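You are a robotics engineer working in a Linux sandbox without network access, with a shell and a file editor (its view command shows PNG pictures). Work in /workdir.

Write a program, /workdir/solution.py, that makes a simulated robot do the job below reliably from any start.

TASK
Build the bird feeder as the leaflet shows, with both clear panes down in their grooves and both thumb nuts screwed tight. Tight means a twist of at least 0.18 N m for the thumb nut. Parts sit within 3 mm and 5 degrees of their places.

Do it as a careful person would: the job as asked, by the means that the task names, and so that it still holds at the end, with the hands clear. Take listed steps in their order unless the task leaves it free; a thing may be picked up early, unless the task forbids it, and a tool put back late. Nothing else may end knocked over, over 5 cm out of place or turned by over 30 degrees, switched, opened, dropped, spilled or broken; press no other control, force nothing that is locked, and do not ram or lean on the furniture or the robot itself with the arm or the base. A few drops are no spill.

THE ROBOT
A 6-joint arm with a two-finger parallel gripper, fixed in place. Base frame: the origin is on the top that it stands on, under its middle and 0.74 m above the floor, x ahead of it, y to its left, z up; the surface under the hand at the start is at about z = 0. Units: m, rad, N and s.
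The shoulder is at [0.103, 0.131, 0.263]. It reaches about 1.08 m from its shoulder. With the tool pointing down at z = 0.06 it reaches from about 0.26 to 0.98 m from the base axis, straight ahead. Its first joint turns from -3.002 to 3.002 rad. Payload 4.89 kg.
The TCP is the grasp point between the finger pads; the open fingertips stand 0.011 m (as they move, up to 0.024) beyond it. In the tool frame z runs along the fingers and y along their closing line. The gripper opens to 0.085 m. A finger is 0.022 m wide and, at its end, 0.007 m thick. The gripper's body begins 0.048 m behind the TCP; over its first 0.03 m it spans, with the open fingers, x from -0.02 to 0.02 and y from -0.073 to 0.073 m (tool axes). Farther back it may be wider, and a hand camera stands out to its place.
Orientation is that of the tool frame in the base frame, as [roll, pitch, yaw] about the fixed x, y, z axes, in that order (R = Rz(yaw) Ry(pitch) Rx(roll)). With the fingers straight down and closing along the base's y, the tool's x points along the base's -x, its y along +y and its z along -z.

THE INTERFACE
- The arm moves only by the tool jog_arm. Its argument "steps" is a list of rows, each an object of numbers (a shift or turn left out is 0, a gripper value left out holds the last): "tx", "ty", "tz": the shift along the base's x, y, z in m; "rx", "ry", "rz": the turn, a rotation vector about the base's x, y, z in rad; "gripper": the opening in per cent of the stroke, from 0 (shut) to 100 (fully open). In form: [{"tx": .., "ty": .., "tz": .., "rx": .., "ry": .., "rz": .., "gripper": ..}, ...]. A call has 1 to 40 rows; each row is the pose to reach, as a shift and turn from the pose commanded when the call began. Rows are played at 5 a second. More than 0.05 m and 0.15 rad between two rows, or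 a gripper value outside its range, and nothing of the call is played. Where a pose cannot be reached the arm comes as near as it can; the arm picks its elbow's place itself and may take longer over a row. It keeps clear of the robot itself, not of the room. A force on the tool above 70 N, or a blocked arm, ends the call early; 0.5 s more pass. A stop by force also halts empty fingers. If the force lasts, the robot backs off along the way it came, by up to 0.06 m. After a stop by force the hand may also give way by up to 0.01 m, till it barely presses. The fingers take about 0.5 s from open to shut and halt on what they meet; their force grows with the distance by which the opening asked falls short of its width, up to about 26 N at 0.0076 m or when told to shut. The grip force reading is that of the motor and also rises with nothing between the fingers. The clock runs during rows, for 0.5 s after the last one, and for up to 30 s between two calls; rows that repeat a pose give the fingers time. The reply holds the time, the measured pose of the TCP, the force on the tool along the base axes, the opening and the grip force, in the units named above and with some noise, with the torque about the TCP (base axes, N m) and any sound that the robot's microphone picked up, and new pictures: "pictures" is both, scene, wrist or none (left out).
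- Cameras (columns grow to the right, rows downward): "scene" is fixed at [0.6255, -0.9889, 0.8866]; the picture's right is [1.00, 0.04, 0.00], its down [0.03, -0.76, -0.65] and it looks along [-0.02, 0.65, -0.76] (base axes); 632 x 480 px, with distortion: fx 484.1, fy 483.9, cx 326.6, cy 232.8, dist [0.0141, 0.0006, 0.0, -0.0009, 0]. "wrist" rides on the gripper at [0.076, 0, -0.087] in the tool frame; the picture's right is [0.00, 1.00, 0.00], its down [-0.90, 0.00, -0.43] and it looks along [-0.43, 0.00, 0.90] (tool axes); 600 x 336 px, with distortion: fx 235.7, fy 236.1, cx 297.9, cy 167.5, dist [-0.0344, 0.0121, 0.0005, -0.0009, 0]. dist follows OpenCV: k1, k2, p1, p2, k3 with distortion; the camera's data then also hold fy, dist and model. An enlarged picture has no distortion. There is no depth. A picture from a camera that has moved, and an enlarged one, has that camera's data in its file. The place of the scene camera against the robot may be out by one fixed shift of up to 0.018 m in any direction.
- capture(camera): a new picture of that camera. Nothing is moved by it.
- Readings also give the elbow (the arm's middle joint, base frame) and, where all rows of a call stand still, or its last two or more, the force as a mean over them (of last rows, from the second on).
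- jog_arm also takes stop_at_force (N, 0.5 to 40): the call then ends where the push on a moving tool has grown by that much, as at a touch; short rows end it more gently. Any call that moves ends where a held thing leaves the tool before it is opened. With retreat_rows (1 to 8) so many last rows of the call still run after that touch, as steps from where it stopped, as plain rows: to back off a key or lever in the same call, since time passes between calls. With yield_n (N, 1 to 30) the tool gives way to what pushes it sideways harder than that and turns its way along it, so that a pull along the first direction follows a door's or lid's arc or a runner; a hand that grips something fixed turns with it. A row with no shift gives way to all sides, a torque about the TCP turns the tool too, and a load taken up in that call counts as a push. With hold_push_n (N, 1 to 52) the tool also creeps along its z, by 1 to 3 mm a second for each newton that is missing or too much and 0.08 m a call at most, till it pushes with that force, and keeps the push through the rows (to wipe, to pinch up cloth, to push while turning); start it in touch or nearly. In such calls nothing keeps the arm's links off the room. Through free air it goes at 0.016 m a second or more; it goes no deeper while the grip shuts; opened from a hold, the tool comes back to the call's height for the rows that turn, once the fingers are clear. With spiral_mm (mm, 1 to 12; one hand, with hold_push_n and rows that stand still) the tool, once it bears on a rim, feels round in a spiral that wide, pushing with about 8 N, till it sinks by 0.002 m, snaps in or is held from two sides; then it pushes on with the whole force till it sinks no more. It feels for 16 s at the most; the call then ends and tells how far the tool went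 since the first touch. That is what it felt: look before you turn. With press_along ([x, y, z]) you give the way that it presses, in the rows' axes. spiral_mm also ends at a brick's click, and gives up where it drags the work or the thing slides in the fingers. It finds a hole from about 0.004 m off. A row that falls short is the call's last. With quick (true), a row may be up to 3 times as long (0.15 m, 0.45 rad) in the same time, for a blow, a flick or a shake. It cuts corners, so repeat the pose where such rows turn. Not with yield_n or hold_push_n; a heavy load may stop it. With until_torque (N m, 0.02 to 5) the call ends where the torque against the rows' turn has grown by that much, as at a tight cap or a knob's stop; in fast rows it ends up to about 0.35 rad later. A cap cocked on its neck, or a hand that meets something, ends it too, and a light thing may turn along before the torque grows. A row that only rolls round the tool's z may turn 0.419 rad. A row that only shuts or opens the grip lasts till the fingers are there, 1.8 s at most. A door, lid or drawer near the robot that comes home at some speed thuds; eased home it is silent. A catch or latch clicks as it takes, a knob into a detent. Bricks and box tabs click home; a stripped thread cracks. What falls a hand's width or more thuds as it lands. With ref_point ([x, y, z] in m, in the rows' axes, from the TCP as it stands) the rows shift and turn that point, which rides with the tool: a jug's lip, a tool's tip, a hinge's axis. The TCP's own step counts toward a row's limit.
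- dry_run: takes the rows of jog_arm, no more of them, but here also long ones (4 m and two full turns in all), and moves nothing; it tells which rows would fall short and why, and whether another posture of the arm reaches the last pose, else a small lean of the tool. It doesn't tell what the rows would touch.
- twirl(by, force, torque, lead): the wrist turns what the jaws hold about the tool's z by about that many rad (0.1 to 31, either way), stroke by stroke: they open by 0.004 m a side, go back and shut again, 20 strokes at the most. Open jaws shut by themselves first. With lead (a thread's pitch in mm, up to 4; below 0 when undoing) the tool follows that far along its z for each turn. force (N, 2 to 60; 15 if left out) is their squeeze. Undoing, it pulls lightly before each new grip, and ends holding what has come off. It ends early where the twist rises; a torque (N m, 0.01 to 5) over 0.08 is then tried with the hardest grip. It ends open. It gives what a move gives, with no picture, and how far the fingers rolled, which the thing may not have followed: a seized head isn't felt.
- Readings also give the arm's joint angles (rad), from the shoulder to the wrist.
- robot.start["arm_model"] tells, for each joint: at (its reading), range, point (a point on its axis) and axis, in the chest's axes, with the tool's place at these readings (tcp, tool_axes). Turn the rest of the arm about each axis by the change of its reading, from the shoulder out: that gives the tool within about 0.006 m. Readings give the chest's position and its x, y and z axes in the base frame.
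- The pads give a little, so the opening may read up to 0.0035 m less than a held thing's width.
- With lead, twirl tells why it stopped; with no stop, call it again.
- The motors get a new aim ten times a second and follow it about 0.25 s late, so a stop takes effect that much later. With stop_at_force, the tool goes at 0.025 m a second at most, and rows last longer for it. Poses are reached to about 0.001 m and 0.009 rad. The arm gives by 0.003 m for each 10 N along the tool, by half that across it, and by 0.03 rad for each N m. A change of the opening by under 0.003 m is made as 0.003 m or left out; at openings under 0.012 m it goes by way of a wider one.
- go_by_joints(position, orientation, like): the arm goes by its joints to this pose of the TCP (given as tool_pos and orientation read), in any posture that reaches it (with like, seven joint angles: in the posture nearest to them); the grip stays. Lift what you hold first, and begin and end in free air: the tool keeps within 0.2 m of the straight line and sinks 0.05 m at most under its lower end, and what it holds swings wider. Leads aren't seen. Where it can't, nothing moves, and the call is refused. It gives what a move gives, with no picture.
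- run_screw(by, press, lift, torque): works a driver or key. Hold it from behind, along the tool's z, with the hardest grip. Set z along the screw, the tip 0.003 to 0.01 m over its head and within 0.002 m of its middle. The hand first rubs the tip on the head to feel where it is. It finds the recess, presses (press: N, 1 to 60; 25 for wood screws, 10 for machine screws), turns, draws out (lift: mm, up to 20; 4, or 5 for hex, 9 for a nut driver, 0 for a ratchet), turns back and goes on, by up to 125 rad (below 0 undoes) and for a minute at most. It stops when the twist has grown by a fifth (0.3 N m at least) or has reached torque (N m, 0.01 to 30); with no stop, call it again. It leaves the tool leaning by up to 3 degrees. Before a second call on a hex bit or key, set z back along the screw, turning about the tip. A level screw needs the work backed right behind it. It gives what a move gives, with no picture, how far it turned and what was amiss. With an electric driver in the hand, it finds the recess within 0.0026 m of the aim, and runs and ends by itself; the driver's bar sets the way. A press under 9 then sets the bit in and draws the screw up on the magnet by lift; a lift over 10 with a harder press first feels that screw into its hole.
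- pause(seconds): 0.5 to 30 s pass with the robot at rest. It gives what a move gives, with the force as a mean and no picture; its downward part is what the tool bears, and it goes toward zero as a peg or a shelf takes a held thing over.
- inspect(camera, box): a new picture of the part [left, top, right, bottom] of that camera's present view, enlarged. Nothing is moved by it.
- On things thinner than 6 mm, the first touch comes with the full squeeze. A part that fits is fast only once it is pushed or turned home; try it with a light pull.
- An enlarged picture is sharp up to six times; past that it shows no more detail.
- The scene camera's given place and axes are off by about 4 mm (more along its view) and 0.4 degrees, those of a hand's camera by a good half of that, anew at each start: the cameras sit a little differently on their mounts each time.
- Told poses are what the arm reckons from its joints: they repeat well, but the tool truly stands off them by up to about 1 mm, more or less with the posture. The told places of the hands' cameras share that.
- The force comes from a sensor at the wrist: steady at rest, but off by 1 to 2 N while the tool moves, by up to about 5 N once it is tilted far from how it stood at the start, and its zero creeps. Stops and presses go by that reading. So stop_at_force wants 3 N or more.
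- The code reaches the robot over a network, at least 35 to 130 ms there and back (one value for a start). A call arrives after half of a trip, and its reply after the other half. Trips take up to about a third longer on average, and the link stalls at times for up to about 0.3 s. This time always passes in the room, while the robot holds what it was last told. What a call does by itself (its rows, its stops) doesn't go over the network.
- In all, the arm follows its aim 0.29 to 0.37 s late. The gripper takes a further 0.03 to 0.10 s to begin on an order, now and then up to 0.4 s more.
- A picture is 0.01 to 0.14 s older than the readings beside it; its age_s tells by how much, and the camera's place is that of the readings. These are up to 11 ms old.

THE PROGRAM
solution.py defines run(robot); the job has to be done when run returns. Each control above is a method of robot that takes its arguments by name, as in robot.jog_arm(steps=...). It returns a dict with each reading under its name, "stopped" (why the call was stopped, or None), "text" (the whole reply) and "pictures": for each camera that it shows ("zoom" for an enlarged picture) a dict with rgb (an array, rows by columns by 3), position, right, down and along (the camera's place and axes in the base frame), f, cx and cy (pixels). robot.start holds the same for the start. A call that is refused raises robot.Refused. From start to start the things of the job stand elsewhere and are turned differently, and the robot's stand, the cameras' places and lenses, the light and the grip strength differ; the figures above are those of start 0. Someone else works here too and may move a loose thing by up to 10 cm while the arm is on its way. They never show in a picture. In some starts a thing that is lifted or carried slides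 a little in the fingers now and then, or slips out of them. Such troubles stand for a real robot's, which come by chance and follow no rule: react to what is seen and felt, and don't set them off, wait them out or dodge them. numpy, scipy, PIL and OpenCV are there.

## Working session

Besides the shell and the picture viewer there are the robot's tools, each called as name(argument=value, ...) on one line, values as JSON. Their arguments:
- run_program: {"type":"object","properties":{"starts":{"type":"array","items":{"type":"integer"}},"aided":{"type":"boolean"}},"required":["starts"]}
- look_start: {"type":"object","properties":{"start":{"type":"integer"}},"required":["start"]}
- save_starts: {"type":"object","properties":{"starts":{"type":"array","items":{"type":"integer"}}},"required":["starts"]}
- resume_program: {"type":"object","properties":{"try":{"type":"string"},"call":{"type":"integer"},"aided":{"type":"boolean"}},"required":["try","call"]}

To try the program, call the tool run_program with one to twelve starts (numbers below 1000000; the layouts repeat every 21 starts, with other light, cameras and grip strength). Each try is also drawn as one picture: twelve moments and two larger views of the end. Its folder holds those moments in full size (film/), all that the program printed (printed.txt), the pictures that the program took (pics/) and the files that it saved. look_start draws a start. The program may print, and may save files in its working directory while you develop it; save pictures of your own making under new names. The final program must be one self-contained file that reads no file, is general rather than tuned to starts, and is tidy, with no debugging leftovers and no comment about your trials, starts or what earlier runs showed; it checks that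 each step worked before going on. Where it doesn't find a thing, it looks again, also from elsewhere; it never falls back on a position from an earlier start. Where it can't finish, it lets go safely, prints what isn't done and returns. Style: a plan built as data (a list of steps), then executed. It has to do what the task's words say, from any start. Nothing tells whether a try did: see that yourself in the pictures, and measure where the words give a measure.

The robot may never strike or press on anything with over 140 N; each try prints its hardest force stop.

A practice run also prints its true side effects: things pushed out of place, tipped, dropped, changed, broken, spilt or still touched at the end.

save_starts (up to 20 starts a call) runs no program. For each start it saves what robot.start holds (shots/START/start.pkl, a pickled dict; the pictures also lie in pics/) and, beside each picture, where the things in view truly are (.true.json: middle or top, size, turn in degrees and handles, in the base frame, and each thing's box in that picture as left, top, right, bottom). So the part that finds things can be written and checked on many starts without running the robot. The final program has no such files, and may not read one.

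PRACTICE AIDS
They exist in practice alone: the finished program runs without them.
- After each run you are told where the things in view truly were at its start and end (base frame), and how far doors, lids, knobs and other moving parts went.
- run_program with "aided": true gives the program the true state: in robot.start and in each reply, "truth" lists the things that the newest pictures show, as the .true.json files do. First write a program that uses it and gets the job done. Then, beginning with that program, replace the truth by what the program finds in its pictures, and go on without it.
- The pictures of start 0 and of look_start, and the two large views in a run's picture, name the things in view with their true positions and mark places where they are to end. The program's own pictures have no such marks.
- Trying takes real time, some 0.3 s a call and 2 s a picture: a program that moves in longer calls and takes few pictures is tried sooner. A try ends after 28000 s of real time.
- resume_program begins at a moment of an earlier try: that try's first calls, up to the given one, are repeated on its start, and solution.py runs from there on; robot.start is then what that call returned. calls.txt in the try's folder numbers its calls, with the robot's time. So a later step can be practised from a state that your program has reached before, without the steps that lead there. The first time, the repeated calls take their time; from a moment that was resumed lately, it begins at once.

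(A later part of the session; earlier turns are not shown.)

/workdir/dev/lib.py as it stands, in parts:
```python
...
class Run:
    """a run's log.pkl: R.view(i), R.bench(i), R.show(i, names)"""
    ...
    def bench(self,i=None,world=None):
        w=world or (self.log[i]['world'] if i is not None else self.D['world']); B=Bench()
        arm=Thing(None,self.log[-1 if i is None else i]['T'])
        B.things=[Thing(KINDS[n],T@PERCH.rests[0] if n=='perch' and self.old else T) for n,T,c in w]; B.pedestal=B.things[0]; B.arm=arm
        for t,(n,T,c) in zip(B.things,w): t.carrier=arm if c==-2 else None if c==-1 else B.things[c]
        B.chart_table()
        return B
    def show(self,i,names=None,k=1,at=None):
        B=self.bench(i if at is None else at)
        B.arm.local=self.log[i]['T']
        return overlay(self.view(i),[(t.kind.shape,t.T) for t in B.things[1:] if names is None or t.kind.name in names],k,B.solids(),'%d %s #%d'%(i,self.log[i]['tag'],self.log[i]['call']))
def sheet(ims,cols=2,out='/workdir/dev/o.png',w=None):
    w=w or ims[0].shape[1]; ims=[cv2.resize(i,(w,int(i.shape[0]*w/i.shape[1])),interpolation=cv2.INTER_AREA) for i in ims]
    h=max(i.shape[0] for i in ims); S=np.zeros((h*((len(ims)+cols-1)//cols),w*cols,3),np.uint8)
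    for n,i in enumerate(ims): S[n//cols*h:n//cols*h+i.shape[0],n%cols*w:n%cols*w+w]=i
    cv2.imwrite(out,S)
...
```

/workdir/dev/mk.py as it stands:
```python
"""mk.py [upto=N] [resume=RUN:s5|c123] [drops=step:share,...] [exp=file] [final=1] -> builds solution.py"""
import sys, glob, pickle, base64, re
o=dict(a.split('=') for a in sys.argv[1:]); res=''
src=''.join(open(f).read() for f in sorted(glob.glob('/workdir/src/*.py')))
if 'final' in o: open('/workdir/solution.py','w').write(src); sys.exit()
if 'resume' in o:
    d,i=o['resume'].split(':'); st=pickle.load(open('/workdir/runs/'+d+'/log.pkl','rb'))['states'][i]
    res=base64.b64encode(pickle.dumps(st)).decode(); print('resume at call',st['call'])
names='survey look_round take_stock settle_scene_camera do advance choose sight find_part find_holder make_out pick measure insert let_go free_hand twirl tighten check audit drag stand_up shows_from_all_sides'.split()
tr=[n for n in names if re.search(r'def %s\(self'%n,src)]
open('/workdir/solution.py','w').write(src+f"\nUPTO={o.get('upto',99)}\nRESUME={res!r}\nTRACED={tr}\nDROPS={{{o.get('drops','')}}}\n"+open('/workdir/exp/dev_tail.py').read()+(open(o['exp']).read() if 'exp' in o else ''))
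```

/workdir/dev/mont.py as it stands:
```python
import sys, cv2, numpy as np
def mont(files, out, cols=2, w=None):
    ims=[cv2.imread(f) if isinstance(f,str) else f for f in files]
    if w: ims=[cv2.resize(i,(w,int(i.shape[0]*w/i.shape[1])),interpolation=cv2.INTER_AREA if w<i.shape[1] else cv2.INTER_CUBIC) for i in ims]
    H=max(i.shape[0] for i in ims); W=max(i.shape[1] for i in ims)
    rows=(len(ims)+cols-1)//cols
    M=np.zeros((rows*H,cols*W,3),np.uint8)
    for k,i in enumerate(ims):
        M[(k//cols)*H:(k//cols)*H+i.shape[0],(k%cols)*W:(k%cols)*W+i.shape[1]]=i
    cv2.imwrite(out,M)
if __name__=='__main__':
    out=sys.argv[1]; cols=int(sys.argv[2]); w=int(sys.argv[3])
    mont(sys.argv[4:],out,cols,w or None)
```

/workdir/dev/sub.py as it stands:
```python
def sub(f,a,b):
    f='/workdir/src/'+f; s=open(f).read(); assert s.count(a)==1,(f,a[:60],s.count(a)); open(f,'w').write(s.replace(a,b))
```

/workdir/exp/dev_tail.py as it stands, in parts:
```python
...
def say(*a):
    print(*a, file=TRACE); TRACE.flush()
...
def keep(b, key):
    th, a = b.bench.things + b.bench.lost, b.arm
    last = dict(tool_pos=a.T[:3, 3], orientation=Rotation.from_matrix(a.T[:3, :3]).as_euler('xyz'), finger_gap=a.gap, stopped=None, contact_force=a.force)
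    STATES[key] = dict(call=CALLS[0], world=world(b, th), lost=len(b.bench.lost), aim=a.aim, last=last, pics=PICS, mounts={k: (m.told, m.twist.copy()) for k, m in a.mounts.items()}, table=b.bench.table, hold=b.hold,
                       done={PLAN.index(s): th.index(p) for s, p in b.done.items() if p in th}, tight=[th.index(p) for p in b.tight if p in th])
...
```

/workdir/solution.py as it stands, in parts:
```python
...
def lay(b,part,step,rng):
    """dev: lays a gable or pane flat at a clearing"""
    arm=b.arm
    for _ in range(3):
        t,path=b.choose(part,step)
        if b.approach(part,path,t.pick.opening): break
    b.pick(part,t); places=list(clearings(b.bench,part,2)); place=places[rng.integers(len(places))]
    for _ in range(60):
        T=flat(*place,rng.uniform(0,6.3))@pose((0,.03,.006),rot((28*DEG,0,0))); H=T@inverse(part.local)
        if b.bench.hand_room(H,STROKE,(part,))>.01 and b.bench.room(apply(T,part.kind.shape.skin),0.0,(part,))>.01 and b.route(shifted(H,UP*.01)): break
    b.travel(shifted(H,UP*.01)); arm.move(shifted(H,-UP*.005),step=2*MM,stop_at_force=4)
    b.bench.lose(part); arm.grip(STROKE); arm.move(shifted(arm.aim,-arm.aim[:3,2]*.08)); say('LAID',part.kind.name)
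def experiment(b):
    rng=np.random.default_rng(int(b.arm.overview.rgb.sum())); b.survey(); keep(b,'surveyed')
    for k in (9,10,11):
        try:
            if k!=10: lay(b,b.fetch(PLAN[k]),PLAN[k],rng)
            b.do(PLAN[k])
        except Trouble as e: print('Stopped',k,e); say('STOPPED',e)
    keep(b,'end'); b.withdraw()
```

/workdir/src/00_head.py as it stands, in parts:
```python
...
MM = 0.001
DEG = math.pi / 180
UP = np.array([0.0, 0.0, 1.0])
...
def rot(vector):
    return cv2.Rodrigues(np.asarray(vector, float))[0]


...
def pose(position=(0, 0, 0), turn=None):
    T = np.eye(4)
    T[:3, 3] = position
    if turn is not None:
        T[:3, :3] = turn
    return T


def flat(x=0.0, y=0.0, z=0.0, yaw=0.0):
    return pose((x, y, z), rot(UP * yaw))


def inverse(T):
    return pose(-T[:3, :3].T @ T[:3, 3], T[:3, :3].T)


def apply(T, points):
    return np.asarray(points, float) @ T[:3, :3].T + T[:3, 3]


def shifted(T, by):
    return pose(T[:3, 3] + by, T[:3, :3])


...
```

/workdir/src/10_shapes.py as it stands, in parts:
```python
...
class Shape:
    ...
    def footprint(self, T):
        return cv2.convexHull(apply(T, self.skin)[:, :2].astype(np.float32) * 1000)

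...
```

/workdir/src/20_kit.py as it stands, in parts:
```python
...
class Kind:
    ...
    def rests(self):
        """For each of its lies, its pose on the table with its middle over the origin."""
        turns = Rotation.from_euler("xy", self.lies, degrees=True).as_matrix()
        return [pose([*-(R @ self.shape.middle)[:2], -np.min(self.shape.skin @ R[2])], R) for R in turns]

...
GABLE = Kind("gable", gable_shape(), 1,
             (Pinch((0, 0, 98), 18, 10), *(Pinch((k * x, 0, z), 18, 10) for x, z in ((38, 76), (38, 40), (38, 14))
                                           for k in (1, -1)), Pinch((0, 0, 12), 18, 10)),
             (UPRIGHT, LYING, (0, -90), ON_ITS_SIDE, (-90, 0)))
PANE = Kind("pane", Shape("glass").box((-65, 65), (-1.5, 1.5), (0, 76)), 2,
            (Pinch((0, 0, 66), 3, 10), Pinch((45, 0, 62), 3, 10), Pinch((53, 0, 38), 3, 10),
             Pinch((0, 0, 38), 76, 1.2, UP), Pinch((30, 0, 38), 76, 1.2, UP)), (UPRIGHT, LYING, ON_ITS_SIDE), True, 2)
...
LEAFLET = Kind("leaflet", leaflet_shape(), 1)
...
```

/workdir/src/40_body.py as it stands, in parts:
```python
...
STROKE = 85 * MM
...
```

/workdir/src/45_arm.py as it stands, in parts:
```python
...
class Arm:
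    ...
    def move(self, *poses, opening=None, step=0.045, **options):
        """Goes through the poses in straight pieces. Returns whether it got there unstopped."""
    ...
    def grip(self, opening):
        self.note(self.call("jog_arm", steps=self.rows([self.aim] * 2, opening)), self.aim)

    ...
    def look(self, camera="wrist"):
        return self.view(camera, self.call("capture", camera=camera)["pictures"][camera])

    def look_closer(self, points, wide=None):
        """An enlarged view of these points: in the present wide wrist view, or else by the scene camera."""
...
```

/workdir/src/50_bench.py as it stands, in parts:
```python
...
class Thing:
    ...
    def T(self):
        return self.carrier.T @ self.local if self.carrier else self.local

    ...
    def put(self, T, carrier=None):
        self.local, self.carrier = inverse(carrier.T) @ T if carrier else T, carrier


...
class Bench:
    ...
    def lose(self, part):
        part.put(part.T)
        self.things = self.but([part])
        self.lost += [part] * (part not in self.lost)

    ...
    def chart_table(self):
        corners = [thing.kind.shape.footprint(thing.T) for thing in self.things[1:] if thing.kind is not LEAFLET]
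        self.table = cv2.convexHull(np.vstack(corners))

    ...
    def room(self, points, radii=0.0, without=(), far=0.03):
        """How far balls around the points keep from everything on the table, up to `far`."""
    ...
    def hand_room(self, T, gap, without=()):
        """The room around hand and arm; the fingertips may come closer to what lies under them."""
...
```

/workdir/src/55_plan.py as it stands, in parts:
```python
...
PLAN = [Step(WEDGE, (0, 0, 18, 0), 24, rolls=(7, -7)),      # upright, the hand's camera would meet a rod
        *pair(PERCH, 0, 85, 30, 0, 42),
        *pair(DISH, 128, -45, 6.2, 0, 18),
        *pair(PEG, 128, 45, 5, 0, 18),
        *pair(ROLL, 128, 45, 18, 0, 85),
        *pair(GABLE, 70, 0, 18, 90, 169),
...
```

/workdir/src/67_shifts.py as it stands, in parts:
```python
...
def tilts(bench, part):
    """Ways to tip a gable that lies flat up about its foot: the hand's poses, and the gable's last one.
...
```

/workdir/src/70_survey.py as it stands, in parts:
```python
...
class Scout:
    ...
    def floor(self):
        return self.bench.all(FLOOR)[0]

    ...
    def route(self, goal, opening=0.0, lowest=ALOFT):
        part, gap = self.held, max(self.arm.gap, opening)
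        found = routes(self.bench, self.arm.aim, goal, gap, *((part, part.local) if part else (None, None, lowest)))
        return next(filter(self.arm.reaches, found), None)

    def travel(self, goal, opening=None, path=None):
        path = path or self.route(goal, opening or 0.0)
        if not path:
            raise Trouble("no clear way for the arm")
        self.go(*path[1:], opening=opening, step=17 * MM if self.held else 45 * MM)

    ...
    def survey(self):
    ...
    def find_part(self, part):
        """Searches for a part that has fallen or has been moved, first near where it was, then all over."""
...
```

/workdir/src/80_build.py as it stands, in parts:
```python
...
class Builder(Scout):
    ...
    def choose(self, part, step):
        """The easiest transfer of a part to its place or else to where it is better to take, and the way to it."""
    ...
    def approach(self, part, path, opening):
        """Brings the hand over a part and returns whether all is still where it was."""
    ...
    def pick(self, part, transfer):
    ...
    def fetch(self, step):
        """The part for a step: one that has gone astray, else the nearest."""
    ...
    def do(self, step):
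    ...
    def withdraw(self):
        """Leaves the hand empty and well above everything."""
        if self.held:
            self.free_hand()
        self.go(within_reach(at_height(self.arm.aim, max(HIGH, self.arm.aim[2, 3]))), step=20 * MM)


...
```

View /workdir/dev/o.png

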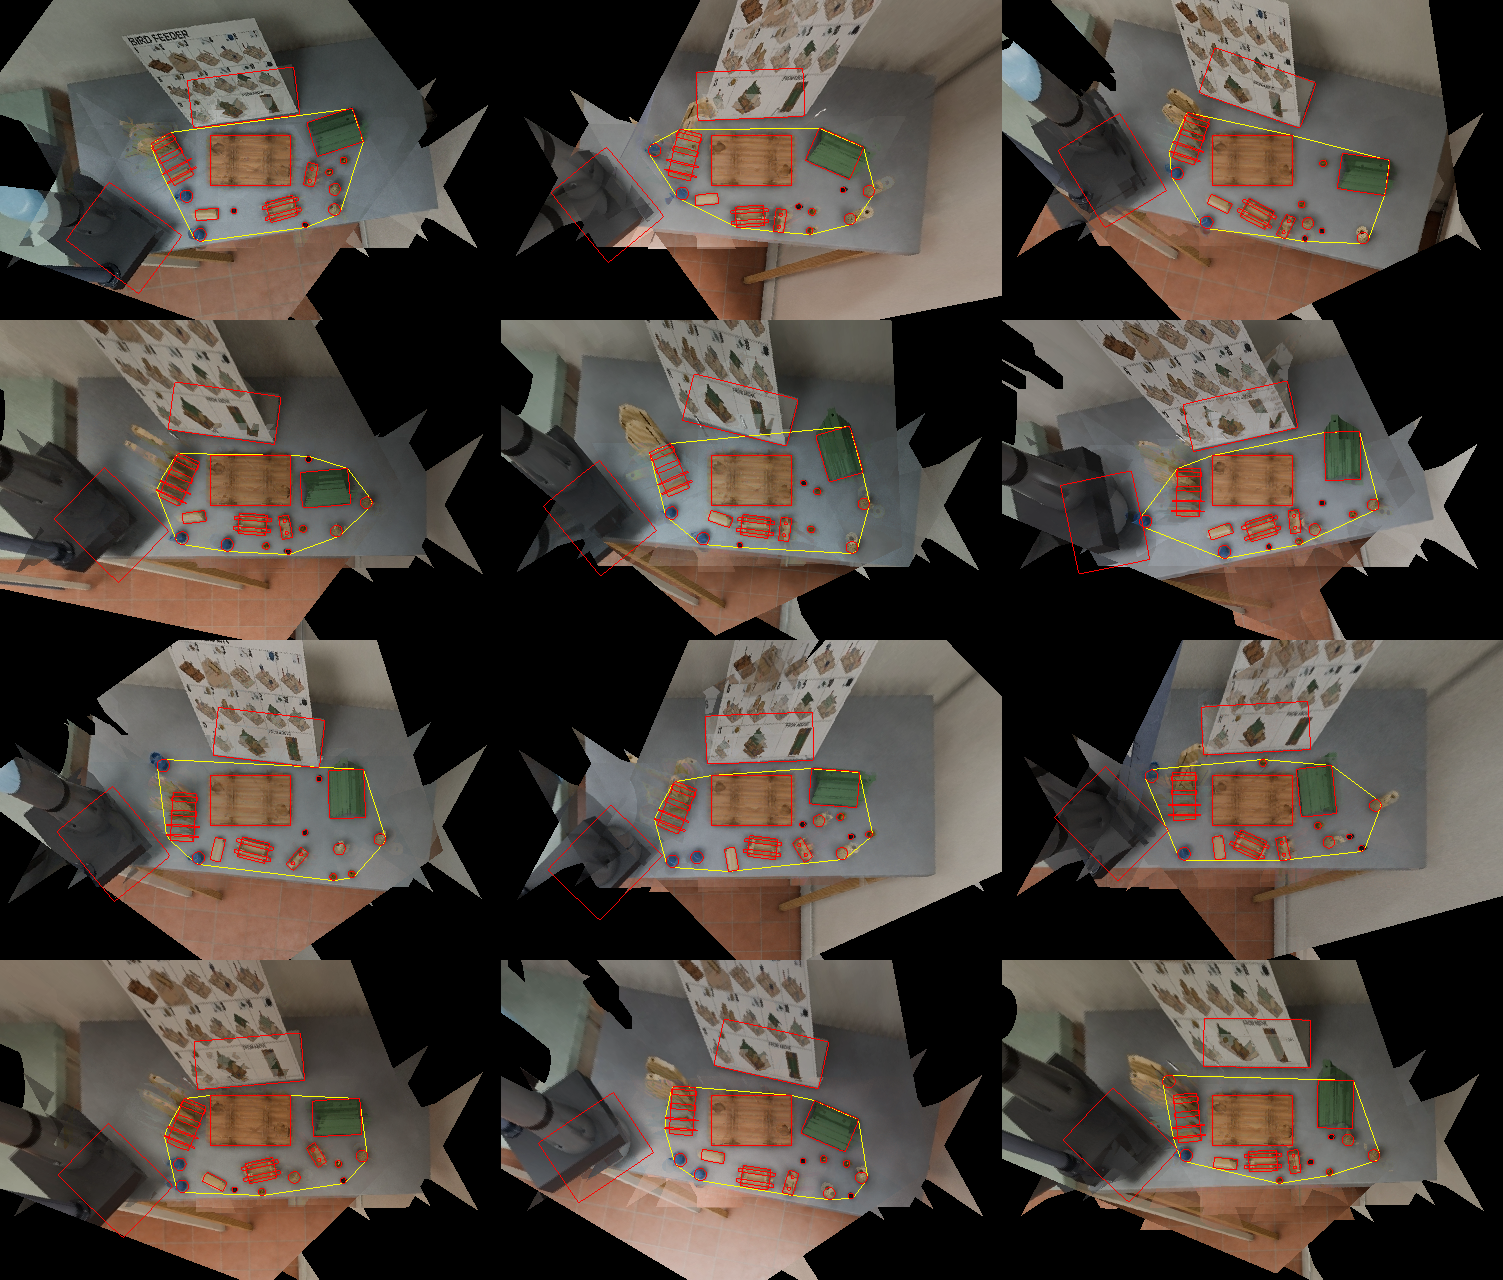

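```bash
cd /workdir; python3 - <<'E'
exec(open('/workdir/dev/sub.py').read())
sub('50_bench.py','''        corners = [thing.kind.shape.footprint(thing.T) for thing in self.things[1:] if thing.kind is not LEAFLET]
        self.table = cv2.convexHull(np.vstack(corners))''','''        self.table = cv2.convexHull(np.vstack([thing.kind.shape.footprint(thing.T) for thing in self.things[1:]]))''')
E
cat > exp/x_flat.py <<'E'
def lay(b,part,step,rng,place):
    """dev: lays a gable or pane flat"""
    arm=b.arm
    for _ in range(3):
        t,path=b.choose(part,step)
        if b.approach(part,path,t.pick.opening): break
    b.pick(part,t); best=None
    for _ in range(200):
        yaw=rng.uniform(0,6.3); T=flat(*place,yaw)@pose((0,.05,.006),rot((28*DEG,0,0))); H=T@inverse(part.local)
        if b.bench.hand_room(H,STROKE,(part,))>.01 and b.bench.room(apply(T,part.kind.shape.skin),0.0,(part,))>.01:
            old=part.local; part.put(flat(*place,yaw)@part.kind.rests[3 if part.kind is GABLE else 2]); ok=part.kind is PANE or next(tilts(b.bench,part),None); part.local,part.carrier=old,arm
            if ok and b.route(shifted(H,UP*.01)): break
    b.travel(shifted(H,UP*.01)); arm.move(shifted(H,-UP*.005),step=2*MM,stop_at_force=4)
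    b.bench.lose(part); arm.grip(STROKE); arm.move(shifted(arm.aim,-arm.aim[:3,2]*.08)); say('LAID',part.kind.name)
def lifttest(b,part):
    arm=b.arm; b.find_part(part)
    for (over,take,*arc,away),up in islice(tilts(b.bench,part),1):
        before=part.T; b.approach(part,b.route(over,STROKE),STROKE); take=part.T@inverse(before)@take; b.bench.lose(part)
        arm.move(take,step=4*MM,stop_at_force=6); arm.look(); arm.grip(0.0); arm.robot.tag='lift'; arm.look(); arm.look_closer(part.skin)
        arm.move(shifted(arm.aim,UP*.012),step=3*MM); arm.look(); arm.look_closer(part.skin)
        arm.move(shifted(arm.aim,UP*.03),step=10*MM); arm.move(shifted(arm.aim,np.array([.03,0,0])),arm.aim,step=17*MM); arm.look(); arm.look_closer(part.skin)
        arm.move(shifted(take,UP*.002),step=4*MM,stop_at_force=5); arm.grip(STROKE); arm.move(over)
def experiment(b):
    rng=np.random.default_rng(int(b.arm.overview.rgb.sum())); b.survey(); keep(b,'surveyed'); F=b.floor.T
    place=apply(F,(-.39,.27,0)); b.bench.table=cv2.convexHull(np.vstack([b.bench.table,(apply(F,[(-.55,.36,0),(-.55,0,0)])[:,None,:2]*1000).astype(np.float32)]))
    for k in (9,10,11):
        try:
            part=b.fetch(PLAN[k])
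            if k!=10: lay(b,part,PLAN[k],rng,place)
            if k==9: lifttest(b,part)
            b.do(PLAN[k])
        except Trouble as e: print('Stopped',k,e); say('STOPPED',e)
    keep(b,'end'); b.withdraw()
E
python3 dev/mk.py exp=exp/x_flat.py
```

```text
(no output)
```

run_program(starts=[22,35], aided=true)

```text
start 22: the program ran to its end; ended at 507 s after 272 calls; force stops 0; side effects: none; picture: runs/024_start22/film.png
truly, at the start (base frame, m): feeder floor middle [0.556, -0.264, 0.085], turned -46.0 degrees; gable middle [0.381, -0.084, 0.061], turned -158.0 degrees; hopper pane middle [0.299, -0.118, 0.044], turned -68.0 degrees; perch middle [0.429, -0.451, 0.02], turned -34.0 degrees; suet peg middle [0.634, -0.572, 0.045], turned -14.0 degrees; suet roll middle [0.763, -0.684, 0.023], turned -32.0 degrees; water dish middle [0.235, -0.182, 0.017], turned -32.0 degrees; sealing washer middle [0.641, -0.698, 0.005], turned -20.0 degrees; gable middle [0.434, -0.063, 0.061], turned -158.0 degrees; hopper pane middle [0.336, -0.103, 0.044], turned -68.0 degrees; perch middle [0.454, -0.415, 0.02], turned -34.0 degrees; suet peg middle [0.645, -0.526, 0.045], turned -14.0 degrees; suet roll middle [0.514, -0.547, 0.023], turned -48.0 degrees; water dish middle [0.178, -0.249, 0.017], turned -83.0 degrees; sealing washer middle [0.313, -0.411, 0.005], turned 94.0 degrees; seed wedge middle [0.28, -0.331, 0.013], turned -75.0 degrees
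truly, at the end (base frame, m): feeder floor middle [0.556, -0.264, 0.085], turned -46.0 degrees; gable middle [0.381, -0.084, 0.061], turned -158.0 degrees; hopper pane middle [0.299, -0.118, 0.044], turned -68.0 degrees; perch middle [0.429, -0.451, 0.02], turned -34.0 degrees; suet peg middle [0.634, -0.572, 0.045], turned -14.0 degrees; suet roll middle [0.763, -0.684, 0.023], turned -32.0 degrees; water dish middle [0.235, -0.182, 0.017], turned -32.0 degrees; sealing washer middle [0.641, -0.698, 0.005], turned -20.0 degrees; gable middle [0.534, 0.243, 0.009], turned 53.0 degrees; hopper pane middle [0.335, -0.104, 0.044], turned -68.0 degrees; perch middle [0.454, -0.415, 0.02], turned -34.0 degrees; suet peg middle [0.645, -0.526, 0.045], turned -14.0 degrees; suet roll middle [0.514, -0.547, 0.023], turned -48.0 degrees; water dish middle [0.178, -0.249, 0.017], turned -83.0 degrees; sealing washer middle [0.313, -0.411, 0.005], turned 94.0 degrees; seed wedge middle [0.28, -0.331, 0.013], turned -75.0 degrees
Trouble with the gable: the arm stopped: it fell short of its aim
Trouble with the gable: the arm stopped: it fell short of its aim
Trouble with the gable: the arm stopped: it fell short of its aim
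Trouble with the gable: the arm stopped: it fell short of its aim
Trouble with the gable: the arm stopped: it fell short of its aim
Trouble with the gable: the arm stopped: it fell short of its aim
Trouble with the gable: the arm stopped: it fell short of its aim
Trouble with the gable: the arm stopped: it fell short of its aim
Stopped 9 the gable can't be put in its place
Trouble with the gable: the arm stopped: it fell short of its aim
Trouble with the gable: the arm stopped: it fell short of its aim
Trouble with the gable: the arm stopped: it fell short of its aim
Trouble with the gable: the arm stopped: it fell short of its aim
Trouble with the gable: the arm stopped: it fell short of its aim
Trouble with the gable: the arm stopped: it fell short of its aim
Trouble with the gable: the arm stopped: it fell short of its aim
Trouble with the gable: the arm stopped: it fell short of its aim
Stopped 10 the gable can't be put in its place
Stopped 11 the arm stopped: stopped in row 35: the arm was blocked (forearm on something outside); the commanded pose is now the measured one
left [0, 1, 2, 3, 4, 5, 6, 7, 8, 9, 10, 11, 12, 13, 14, 15, 16, 17] t=507

start 35: the program ran to its end; ended at 820 s after 489 calls; force stops 0; side effects: none; picture: runs/024_start35/film.png
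truly, at the start (base frame, m): feeder floor middle [0.443, -0.357, 0.085], turned -46.0 degrees; gable middle [0.282, -0.15, 0.061], turned -131.0 degrees; hopper pane middle [0.224, -0.217, 0.044], turned -41.0 degrees; perch middle [0.339, -0.515, 0.02], turned -44.0 degrees; suet peg middle [0.424, -0.61, 0.045], turned -39.0 degrees; suet roll middle [0.649, -0.687, 0.023], turned -12.0 degrees; water dish middle [0.16, -0.262, 0.017], turned -109.0 degrees; sealing washer middle [0.613, -0.63, 0.005], turned -134.0 degrees; gable middle [0.319, -0.107, 0.061], turned -131.0 degrees; hopper pane middle [0.25, -0.187, 0.044], turned -41.0 degrees; perch middle [0.37, -0.483, 0.02], turned -44.0 degrees; suet peg middle [0.454, -0.572, 0.045], turned -39.0 degrees; suet roll middle [0.676, -0.805, 0.023], turned -73.0 degrees; water dish middle [0.326, -0.006, 0.017], turned -123.0 degrees; sealing washer middle [0.483, -0.64, 0.005], turned -40.0 degrees; seed wedge middle [0.244, -0.398, 0.013], turned -52.0 degrees
truly, at the end (base frame, m): feeder floor middle [0.443, -0.357, 0.085], turned -46.0 degrees; gable middle [0.371, 0.112, 0.009], turned -69.0 degrees; hopper pane middle [0.224, -0.217, 0.044], turned -41.0 degrees; perch middle [0.339, -0.515, 0.02], turned -44.0 degrees; suet peg middle [0.424, -0.61, 0.045], turned -39.0 degrees; suet roll middle [0.649, -0.687, 0.023], turned -12.0 degrees; water dish middle [0.16, -0.262, 0.017], turned -109.0 degrees; sealing washer middle [0.613, -0.63, 0.005], turned -134.0 degrees; gable middle [0.395, -0.307, 0.073], turned -46.0 degrees; hopper pane middle [0.249, -0.188, 0.071], turned -131.0 degrees; perch middle [0.37, -0.483, 0.02], turned -44.0 degrees; suet peg middle [0.454, -0.572, 0.045],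 turned -39.0 degrees; suet roll middle [0.676, -0.805, 0.023], turned -73.0 degrees; water dish middle [0.326, -0.006, 0.017], turned -123.0 degrees; sealing washer middle [0.483, -0.64, 0.005], turned -40.0 degrees; seed wedge middle [0.244, -0.398, 0.013], turned -52.0 degrees
Stopped 9 the arm stopped: stopped in row 25: the arm was blocked; the commanded pose is now the measured one
Trouble with the gable: the gable left the fingers
Stopped 11 the pane can't be put in its place
left [0, 1, 2, 3, 4, 5, 6, 7, 8, 9, 11, 12, 13, 14, 15, 16, 17] t=820
```

```bash
cd /workdir; for r in 024_start22 024_start35; do echo == $r; grep -vE " pic |fit\[|sure|cpu" runs/$r/trace.txt | sed -E 's/ +/ /g; s/\[ /[/g; s/jog_arm //' | awk '/> choose/{p=1} p' | cut -c1-250 | head -48; done
```

```text
== 024_start22
 > choose gable gable 
 < choose cost 0.8 pinch (0, 0, 98) lean 0 open 34 berth feeder floor
 #31 n=24 d=[27.2 15.6 -47. ] t=67 at [417.6 -73.7 252.9] F=[-0.1 0.1 -0.1] tq=[-0.02, -0.01, 0.0] gap=34.4 g=0 
 #32 n=17 d=[16.2 10.9 -97.4] t=72 at [433.3 -63. 155.9] F=[0.3 0. 0.2] tq=[0.01, 0.05, 0.0] gap=34.4 g=0 
 > sight gable 
 > pick gable 
 #36 n=2 d=[0.8 -0.2 0.1] t=73 at [434.9 -63.1 155.9] F=[-0.4 0.1 0.4] tq=[0.0, -0.05, -0.01] gap=34.4 g=0 
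 #37 n=11 stop_a=6 d=[0. 0. -37.1] t=76 at [434.6 -63.3 118.7] F=[0. 0.1 0.7] tq=[-0.01, 0.02, 0.01] gap=34.4 g=0 
 #38 n=2 d=[0. 0. 0.] t=78 at [434.6 -63.3 118.7] F=[0.3 -0.5 0.4] tq=[0.07, 0.04, 0.0] gap=18.1 g=25 
 #41 n=27 d=[44.8 265. -3. ] t=84 at [478.9 201.9 115.5] F=[0.5 0.8 0.4] tq=[-0.2, 0.1, 0.0] gap=18.1 g=25 
 #42 n=9 stop_a=4 d=[0.1 -0. -15. ] t=87 at [479.4 202.1 103.2] F=[0.6 1. 1.5] tq=[-0.18, 0.04, 0.02] gap=18.1 g=24 STOP stopped in row 9 (touch)
 #43 n=2 d=[0. 0. 0.] t=88 at [479.3 202. 103.1] F=[0.7 0.7 1.1] tq=[-0.2, 0.15, 0.02] gap=85.1 g=0 
 #44 n=3 d=[-18.7 -32.7 70.6] t=90 at [460.7 169.2 173.4] F=[0.8 0.8 0.3] tq=[-0.13, 0.11, 0.0] gap=84.7 g=0 
LAID gable
 > find_part gable 
 #46 n=12 d=[-26.3 26.6 57.2] t=93 at [434.3 196.1 231.3] F=[0.3 0.4 -0.2] tq=[-0.05, 0.03, -0.01] gap=84.7 g=0 
 #50 n=21 d=[113.8 -6. -0.2] t=98 at [548. 190.1 230.5] F=[0.1 -0.3 -0.5] tq=[0.04, 0.02, -0.01] gap=84.7 g=0 
 #54 n=24 d=[-31.5 68. -20.7] t=104 at [516.3 258.3 209.9] F=[0. -0.2 0.1] tq=[0.04, 0.01, -0.01] gap=84.7 g=0 
 #55 n=14 d=[-20.2 33.4 20.8] t=108 at [496.1 291.6 231.1] F=[0.5 -0.2 -0.7] tq=[0.04, 0.07, -0.02] gap=84.7 g=0 
 > make_out gable 
 < make_out m=0.94 c=0.93 n=2178 [506.2 250.3 9. ] [87.84, -23.18, -23.07]
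 < found [506.2 250.3 9. ] [87.83, -23.12, -23.12] 
 #60 n=11 d=[-20.7 -144.4 -160.6] t=119 at [475.4 147. 70. ] F=[0. 1.2 1.2] tq=[-0.27, 0.0, -0.02] gap=84.7 g=0 
 > sight gable 
 #64 n=14 stop_a=6 d=[-0.5 0. -50.4] t=123 at [475.1 147. 20.2] F=[-0.2 1.3 1.4] tq=[-0.28, -0.02, -0.02] gap=84.7 g=0 
 #66 n=2 d=[0. 0. 0.] t=126 at [477.2 145. 25.7] F=[0. -3.1 18.1] tq=[-0.37, -0.06, -0.07] gap=0.0 g=21 
 #69 n=5 d=[0. 0. 12.] t=128 at [475. 147.3 31.8] F=[0.3 0.4 0.5] tq=[-0.12, 0.06, 0.0] gap=0.0 g=20 
 #72 n=4 d=[0. 0. 30.] t=129 at [475.1 147.4 62. ] F=[0.2 1.4 0.6] tq=[-0.25, 0.04, -0.01] gap=0.0 g=20 
 #73 n=5 d=[0. 0. 0.] t=131 at [475.2 147.3 62. ] F=[0.5 1.2 1.1] tq=[-0.25, 0.07, 0.02] gap=0.0 g=20 
 #76 n=12 stop_a=5 d=[0.1 -0.2 -40.1] t=134 at [475.6 147.1 25.8] F=[0.2 0.6 1.5] tq=[-0.14, 0.03, 0.01] gap=0.0 g=20 STOP stopped in row 12 (touch)
 #77 n=2 d=[0. 0. 0.] t=136 at [475.5 147.1 25.7] F=[0.1 0.7 1.2] tq=[-0.2, 0.03, 0.01] gap=85.1 g=0 
 #78 n=2 d=[0.1 -0. 44.4] t=137 at [475.6 147.4 70.2] F=[0.4 1. 0.8] tq=[-0.22, 0.06, 0.01] gap=85.1 g=0 
STEP 9 gable call 78 t=137
 > do gable 
 > advance gable gable c78
 > find_part gable 
 #80 n=24 d=[-56.4 27.1 160.6] t=143 at [418.6 174.4 231. ] F=[0.4 -0.3 -0.3] tq=[0.04, 0.06, -0.02] gap=85.1 g=0 
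 #84 n=21 d=[113.7 -9.4 -0.1] t=148 at [532.7 164.5 231.1] F=[-0.3 -0.1 -0.5] tq=[0.01, -0.04, -0.02] gap=85.1 g=0 
 #88 n=24 d=[-29.3 69. -20.9] t=154 at [503.8 233.9 209.6] F=[0.3 0. 0. ] tq=[0.0, 0.03, 0.0] gap=85.1 g=0 
 #89 n=14 d=[-19.4 34.1 20.9] t=158 at [484.3 268.5 231. ] F=[0.5 -0.4 -0.8] tq=[0.07, 0.08, -0.03] gap=85.1 g=0 
 > make_out gable 
 < make_out m=0.92 c=0.85 n=2227 [509.7 265.5 9. ] [86.23, -30.05, -30.07]
 < found [509.7 265.5 9. ] [86.31, -30.06, -30.06] 
 > advance gable gable c92
 > choose gable gable 
 > stand_up gable 
 #95 n=24 d=[-58.5 -69.7 -160.6] t=173 at [425.2 198.1 70. ] F=[1. 0.1 1.3] tq=[-0.05, 0.21, 0.0] gap=85.1 g=0 
 > sight gable 
== 024_start35
 > choose gable gable 
 < choose cost 1.4 pinch (0, 0, 98) lean 8 open 34 berth feeder floor
 #31 n=18 d=[5.9 35.8 -143.2] t=66 at [282.6 -151.2 157.2] F=[0. -0.2 0.8] tq=[0.02, -0.01, 0.03] gap=34.4 g=0 
 > sight gable 
 > pick gable 
 #35 n=2 d=[-0.1 -0.2 0.1] t=68 at [282.6 -151.2 157.2] F=[0.1 -0.5 0.8] tq=[0.08, 0.02, 0.03] gap=34.4 g=0 
 #36 n=11 stop_a=6 d=[0. 0. -38.4] t=71 at [282.6 -151.7 118.5] F=[0.4 -0.2 1. ] tq=[0.02, 0.05, 0.03] gap=34.4 g=0 
 #37 n=2 d=[0. 0. 0.] t=72 at [282.6 -151.6 118.5] F=[-0.2 -0.3 0.8] tq=[0.02, -0.05, 0.04] gap=18.1 g=36 
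 #40 n=37 d=[88. 266.4 -3.3] t=81 at [370.9 114.9 115.3] F=[1. 0.3 -1.3] tq=[-0.05, 0.11, -0.07] gap=18.1 g=36 
 #41 n=9 stop_a=4 d=[-0. 0. -15.] t=83 at [371.5 114.6 106.2] F=[1. 0.7 0. ] tq=[-0.1, 0.08, -0.08] gap=18.1 g=36 STOP stopped in row 7 (touch)
 #42 n=2 d=[0. 0. 0.] t=84 at [370.7 114.6 105.8] F=[1.1 0.9 -1.1] tq=[-0.15, 0.11, -0.07] gap=85.1 g=0 
 #43 n=3 d=[-2.8 38.5 70.1] t=86 at [367.6 153.3 176.3] F=[1.2 0.5 -1.1] tq=[-0.13, 0.13, -0.1] gap=85.1 g=0 
LAID gable
 > find_part gable 
 #45 n=8 d=[-52.5 -82.5 54.6] t=88 at [315. 71.5 231. ] F=[0.3 0. -0.2] tq=[-0.02, 0.03, 0.0] gap=85.1 g=0 
 #49 n=21 d=[110.9 -28.2 -0. ] t=94 at [426. 42.7 230.9] F=[0.1 -0.2 -0.5] tq=[0.01, 0.01, 0.0] gap=85.1 g=0 
 #53 n=24 d=[-16.6 73.4 -20.9] t=99 at [410.2 115.7 209.8] F=[0.5 -0.8 0. ] tq=[0.11, 0.06, 0.0] gap=85.1 g=0 
 #54 n=14 d=[-14.6 36.6 20.9] t=103 at [395.4 152.9 230.7] F=[0.3 -0.4 -0.4] tq=[0.06, 0.04, 0.01] gap=85.1 g=0 
 > make_out gable 
 < make_out m=0.94 c=0.93 n=2078 [388.8 59.7 9. ] [19.52, -116.97, -117.0]
 < found [388.8 59.7 9. ] [19.56, -117.0, -117.0] 
STEP 10 gable call 59 t=117
 > do gable 
 > advance gable gable c59
 > choose gable gable 
 < choose cost 1.1 pinch (0, 0, 98) lean 8 open 34 berth feeder floor
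 #62 n=16 d=[-61.9 -270.6 -54.8] t=122 at [320.2 -107.5 156.3] F=[-0.1 -0.3 0.7] tq=[0.04, -0.03, 0.03] gap=34.4 g=0 the wrist leant on something, up to 15 N | hardest press of base, trunk or arm so far: 48 N | stops so far: 1
 > sight gable 
 > pick gable 
 #66 n=2 d=[-0. -0.1 0.4] t=124 at [320.2 -107.4 156.3] F=[0. -0.3 0.6] tq=[0.04, -0.03, 0.03] gap=34.4 g=0 hardest press of base, trunk or arm so far: 48 N | stops so far: 1
 #67 n=11 stop_a=6 d=[0. 0. -38.4] t=127 at [320.2 -108.3 118.1] F=[0.1 0. 1. ] tq=[-0.01, 0.0, 0.02] gap=34.4 g=0 hardest press of base, trunk or arm so far: 48 N | stops so far: 1
 #68 n=2 d=[0. 0. 0.] t=128 at [320.2 -108.2 118.2] F=[0.1 -0.3 1.4] tq=[0.06, -0.02, -0.02] gap=18.1 g=36 hardest press of base, trunk or arm so far: 48 N | stops so far: 1
 #71 n=2 d=[0. 0. 0.] t=135 at [392.3 -274. 296.4] F=[0.4 0.1 -0.1] tq=[-0.01, 0.05, 0.0] gap=26.6 g=0 hardest press of base, trunk or arm so far: 48 N | stops so far: 1
 ! advance: the gable left the fingers
 > advance gable gable c71
 > find_part gable 
 #73 n=14 d=[-52.7 41.1 -65.5] t=139 at [339.6 -233. 230.9] F=[0.3 -0.3 -0.1] tq=[0.03, 0.05, 0.01] gap=84.7 g=0 hardest press of base, trunk or arm so far: 48 N | stops so far: 1
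 #77 n=21 d=[40.3 -106.9 -0. ] t=144 at [380.3 -339.3 230.8] F=[-0.2 -0.1 -0.5] tq=[0.01, -0.04, 0.0] gap=84.7 g=0 hardest press of base, trunk or arm so far: 48 N | stops so far: 1
 #81 n=24 d=[50.1 55.9 -20.8] t=150 at [430. -284.1 210.2] F=[0. -0.4 -0.1] tq=[0.03, -0.04, 0.02] gap=84.7 g=0 hardest press of base, trunk or arm so far: 48 N | stops so far: 1
 #82 n=14 d=[22.4 32.2 20.8] t=154 at [452.3 -251.9 231.1] F=[0.1 -0.6 -0.3] tq=[0.06, -0.01, -0.02] gap=84.7 g=0 hardest press of base, trunk or arm so far: 48 N | stops so far: 1
 > make_out gable 
 < make_out m=0.92 c=0.97 n=2208 [387.3 -260.8 18.5] [-0.11, -0.05, -153.05]
 < found [387.3 -260.8 18.5] [-0.11, -0.05, -153.05] 
 > advance gable gable c85
 > choose gable gable 
 < choose cost 2.5 pinch (-38, 0, 76) lean 0 open 34 berth feeder floor
 #88 n=4 d=[-31.2 8.2 -62.9] t=166 at [421.4 -243.7 168.5] F=[0.4 0. 0.4] tq=[-0.01, 0.04, 0.03] gap=34.4 g=0 hardest press of base, trunk or arm so far: 48 N | stops so far: 1
 > sight gable 
```

```bash
cd /workdir; for r in 024_start22 024_start35; do echo == $r; grep -vE " pic |fit\[|sure|cpu" runs/$r/trace.txt | sed -E 's/ +/ /g; s/\[ /[/g; s/jog_arm //; s/ tq=\[[^]]*\]//; s/hardest press of base, trunk or arm so far/hard/' > /tmp/$r.txt; done; grep -A9 -m2 "> stand_up" /tmp/024_start22.txt | cut -c1-220; grep -n -B2 "blocked\|leant" /tmp/024_start22.txt | cut -c1-260 | tail -8;  grep -E "^.?#(5[5-9]) " runs/024_start35/trace.txt | cut -c1-300; tail -30 runs/024_start35/calls.txt | head -3; sed -n 55,64p runs/024_start35/calls.txt | cut -c1-300; ls runs/024_start35/film
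```

```text
== 024_start22
== 024_start35
 > stand_up gable 
 #95 n=24 d=[-58.5 -69.7 -160.6] t=173 at [425.2 198.1 70. ] F=[1. 0.1 1.3] gap=85.1 g=0 
 > sight gable 
 #99 n=14 stop_a=6 d=[0.2 -0.2 -50.2] t=177 at [425.6 198. 19.6] F=[1.4 0.1 0.8] gap=85.1 g=0 
 #100 n=2 d=[0. 0. 0.] t=179 at [424.9 197.9 25.5] F=[-1.7 0.6 16.8] gap=0.0 g=18 
 #101 n=2 d=[0. 0. 0.] t=181 at [424.6 198.1 25.4] F=[0.9 -0.1 0.6] gap=85.1 g=0 
 #102 n=8 d=[0. 0. 50.] t=183 at [425.7 198.2 69.6] F=[1.4 0.1 0.3] gap=85.1 g=0 
 > advance gable gable c102
 > find_part gable 
 #104 n=11 d=[-8.3 -6.5 160.9] t=186 at [416.9 191.7 231.4] F=[0.4 -0.2 -0.7] gap=85.1 g=0 
--
 > stand_up gable 
 #119 n=23 d=[-36.1 -75.1 -160.5] t=216 at [442.2 212.8 70.2] F=[0.8 0.1 0.9] gap=85.1 g=0 
 > sight gable 
 #123 n=14 stop_a=6 d=[0.2 -0.1 -50.3] t=221 at [442.8 212.6 19.6] F=[0.6 0.5 0.7] gap=85.1 g=0 
 #124 n=2 d=[0. 0. 0.] t=224 at [442.4 212.8 25.7] F=[-2.5 -0.5 17.4] gap=0.0 g=18 
 #125 n=2 d=[0. 0. 0.] t=226 at [442.3 212.9 25.5] F=[1.5 -0.1 1.2] gap=85.1 g=0 
 #126 n=8 d=[0. 0. 50.] t=228 at [442.8 213.1 69.6] F=[0.6 -0.3 0.1] gap=85.1 g=0 
 > advance gable gable c126
 > find_part gable 
 #128 n=11 d=[-6.9 -9.8 160.9] t=231 at [435.8 202.8 231.1] F=[0. 0.3 0.1] gap=85.1 g=0 
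460 764.0 s dry_run
461 769.0 s jog_arm
462 769.0 s capture
55 103.0 s capture
56 103.1 s inspect
57 103.2 s capture
58 111.5 s dry_run
59 117.0 s jog_arm
60 117.3 s dry_run
61 117.5 s dry_run
62 121.8 s jog_arm
63 121.9 s capture
64 122.0 s inspect
00_0s.png
01_66s.png
02_112s.png
03_166s.png
04_240s.png
05_350s.png
06_486s.png
07_536s.png
08_602s.png
09_664s.png
10_746s.png
11_820s.png
```

```bash
cd /workdir; python3 - <<'E'
exec(open('/workdir/dev/lib.py').read())
R=Run('024_start22'); idx=[i for i,l in enumerate(R.log) if 64<=l['call']<=69]
print(idx,[R.log[i]['call'] for i in idx])
R2=Run('024_start35'); j=[i for i,l in enumerate(R2.log) if l['cam']=='scene' and not l['zoom']][1]
k=[i for i,l in enumerate(R.log) if l['cam']=='scene' and not l['zoom']][-1]
sheet([R.show(i,[]) for i in idx]+[R2.show(j,['leaflet']),R.show(k,['leaflet'])],3,w=560)
E
```

```text
[26, 27, 28] [65, 67, 68]
```

View /workdir/dev/o.png

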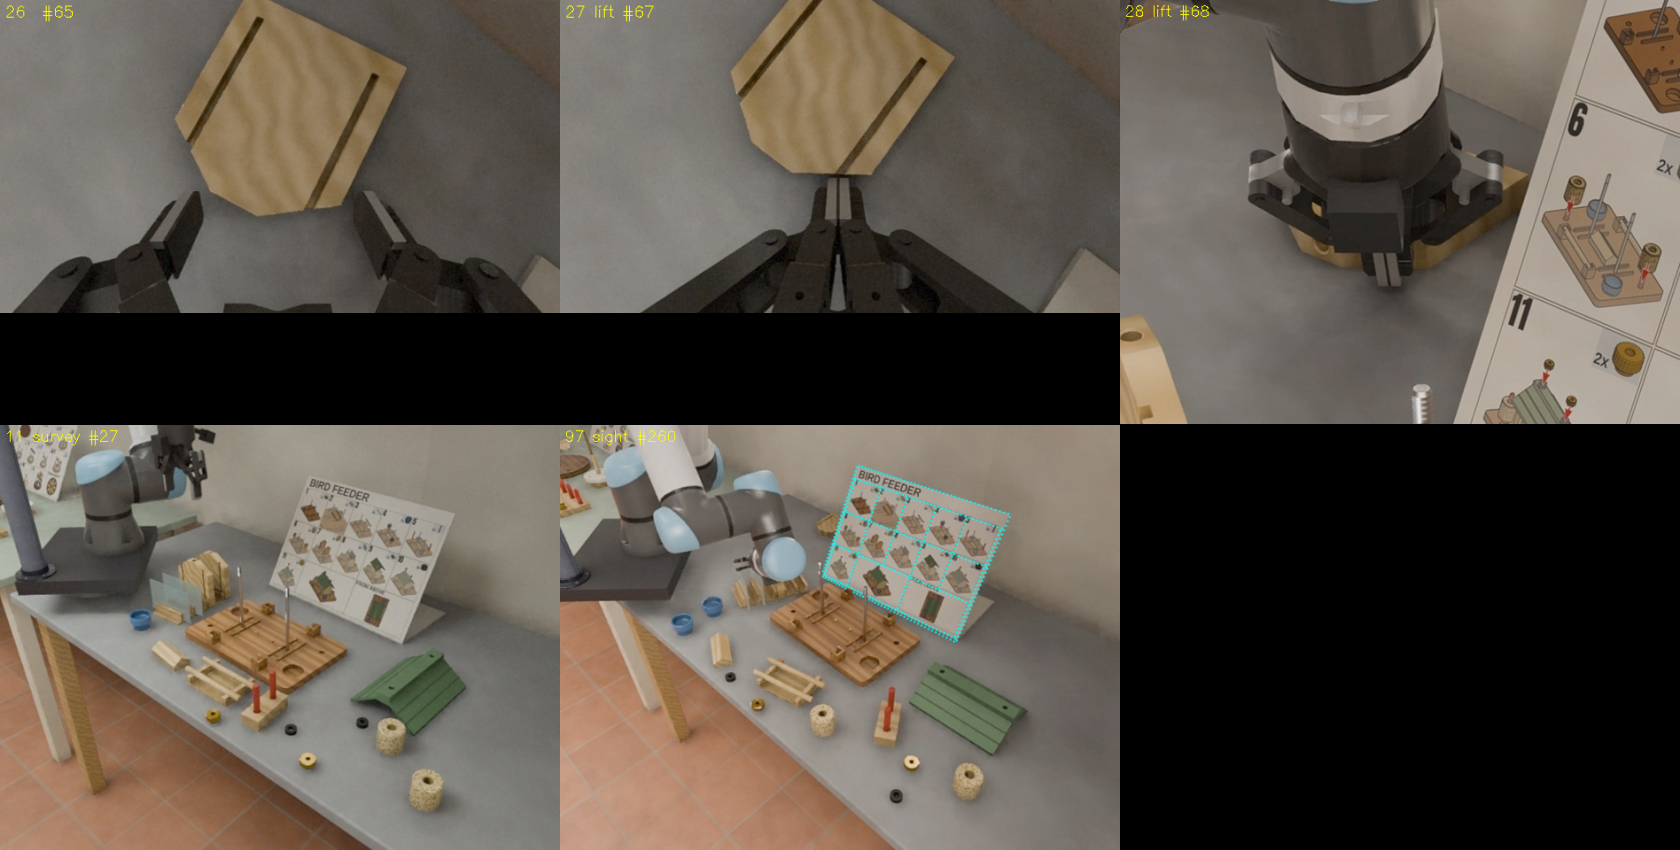

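```bash
cd /workdir; grep -n "#5[89] \|#6[012] " runs/024_start35/trace.txt | cut -c1-400; cat runs/024_start35/printed.txt | head -3; echo; grep -n "^   #2[67][0-9] jog\|STOP" runs/024_start22/trace.txt | tail -5 | cut -c1-420; python3 - <<'E'
exec(open('/workdir/dev/lib.py').read())
import glob
ims=[cv2.imread(f) for f in sorted(glob.glob('/workdir/runs/024_start22/film/*'))[-1:]+sorted(glob.glob('/workdir/runs/024_start35/film/*'))[2:3]]
sheet(ims,2,w=700)
E
```

```text
105:   #59 jog_arm n=25  d=[-15.   12.9 -20.8] t=117 at [381.8 162.3 211.5] F=[ 1.4 -0.3  0.5] tq=[0.07, 0.17, -0.08] gap=85.1 g=0 STOP the wrist leant on something, up to 70 N | hardest press of base, trunk or arm so far: 48 N | stops so far: 1 | stopped in row 25: the arm was blocked; the commanded pose is now the measured one
112:   #62 jog_arm n=16  d=[ -61.9 -270.6  -54.8] t=122 at [ 320.2 -107.5  156.3] F=[-0.1 -0.3  0.7] tq=[0.04, -0.03, 0.03] gap=34.4 g=0 the wrist leant on something, up to 15 N | hardest press of base, trunk or arm so far: 48 N | stops so far: 1
Stopped 9 the arm stopped: stopped in row 25: the arm was blocked; the commanded pose is now the measured one
Trouble with the gable: the gable left the fingers
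Stopped 11 the pane can't be put in its place

415:   #268 jog_arm n=38  d=[-141.4 -145.    32.4] t=489 at [424.2  61.6 145. ] F=[-1.   3.4  1.5] tq=[-0.46, -0.22, 0.23] gap=2.9 g=20 hardest press of base, trunk or arm so far: 53 N | stops so far: 1
416:   #269 jog_arm n=32  d=[ -61.  -235.3  -61.5] t=496 at [ 363.  -173.7   83.3] F=[-0.1  3.3  2.1] tq=[-0.6, -0.12, 0.18] gap=2.9 g=20 hardest press of base, trunk or arm so far: 53 N | stops so far: 1
417:   #270 jog_arm n=21 stop_a=6 d=[ -0.1   0.1 -35.5] t=501 at [ 363.1 -173.8   49.2] F=[-0.3  2.7  6.3] tq=[-0.4, -0.08, 0.1] gap=2.9 g=21 hardest press of base, trunk or arm so far: 53 N | stops so far: 1
418:   #271 jog_arm n=2  d=[0. 0. 0.] t=503 at [ 363.1 -173.9   49.2] F=[-0.6  2.8  2.2] tq=[-0.49, -0.12, 0.08] gap=14.8 g=0 hardest press of base, trunk or arm so far: 53 N | stops so far: 1
419:   #272 jog_arm n=14  d=[  0.    0.  252.2] t=507 at [ 362.9 -173.3  300. ] F=[-0.6  3.4  1.2] tq=[-0.43, -0.09, 0.11] gap=14.8 g=0 hardest press of base, trunk or arm so far: 53 N | stops so far: 1
```

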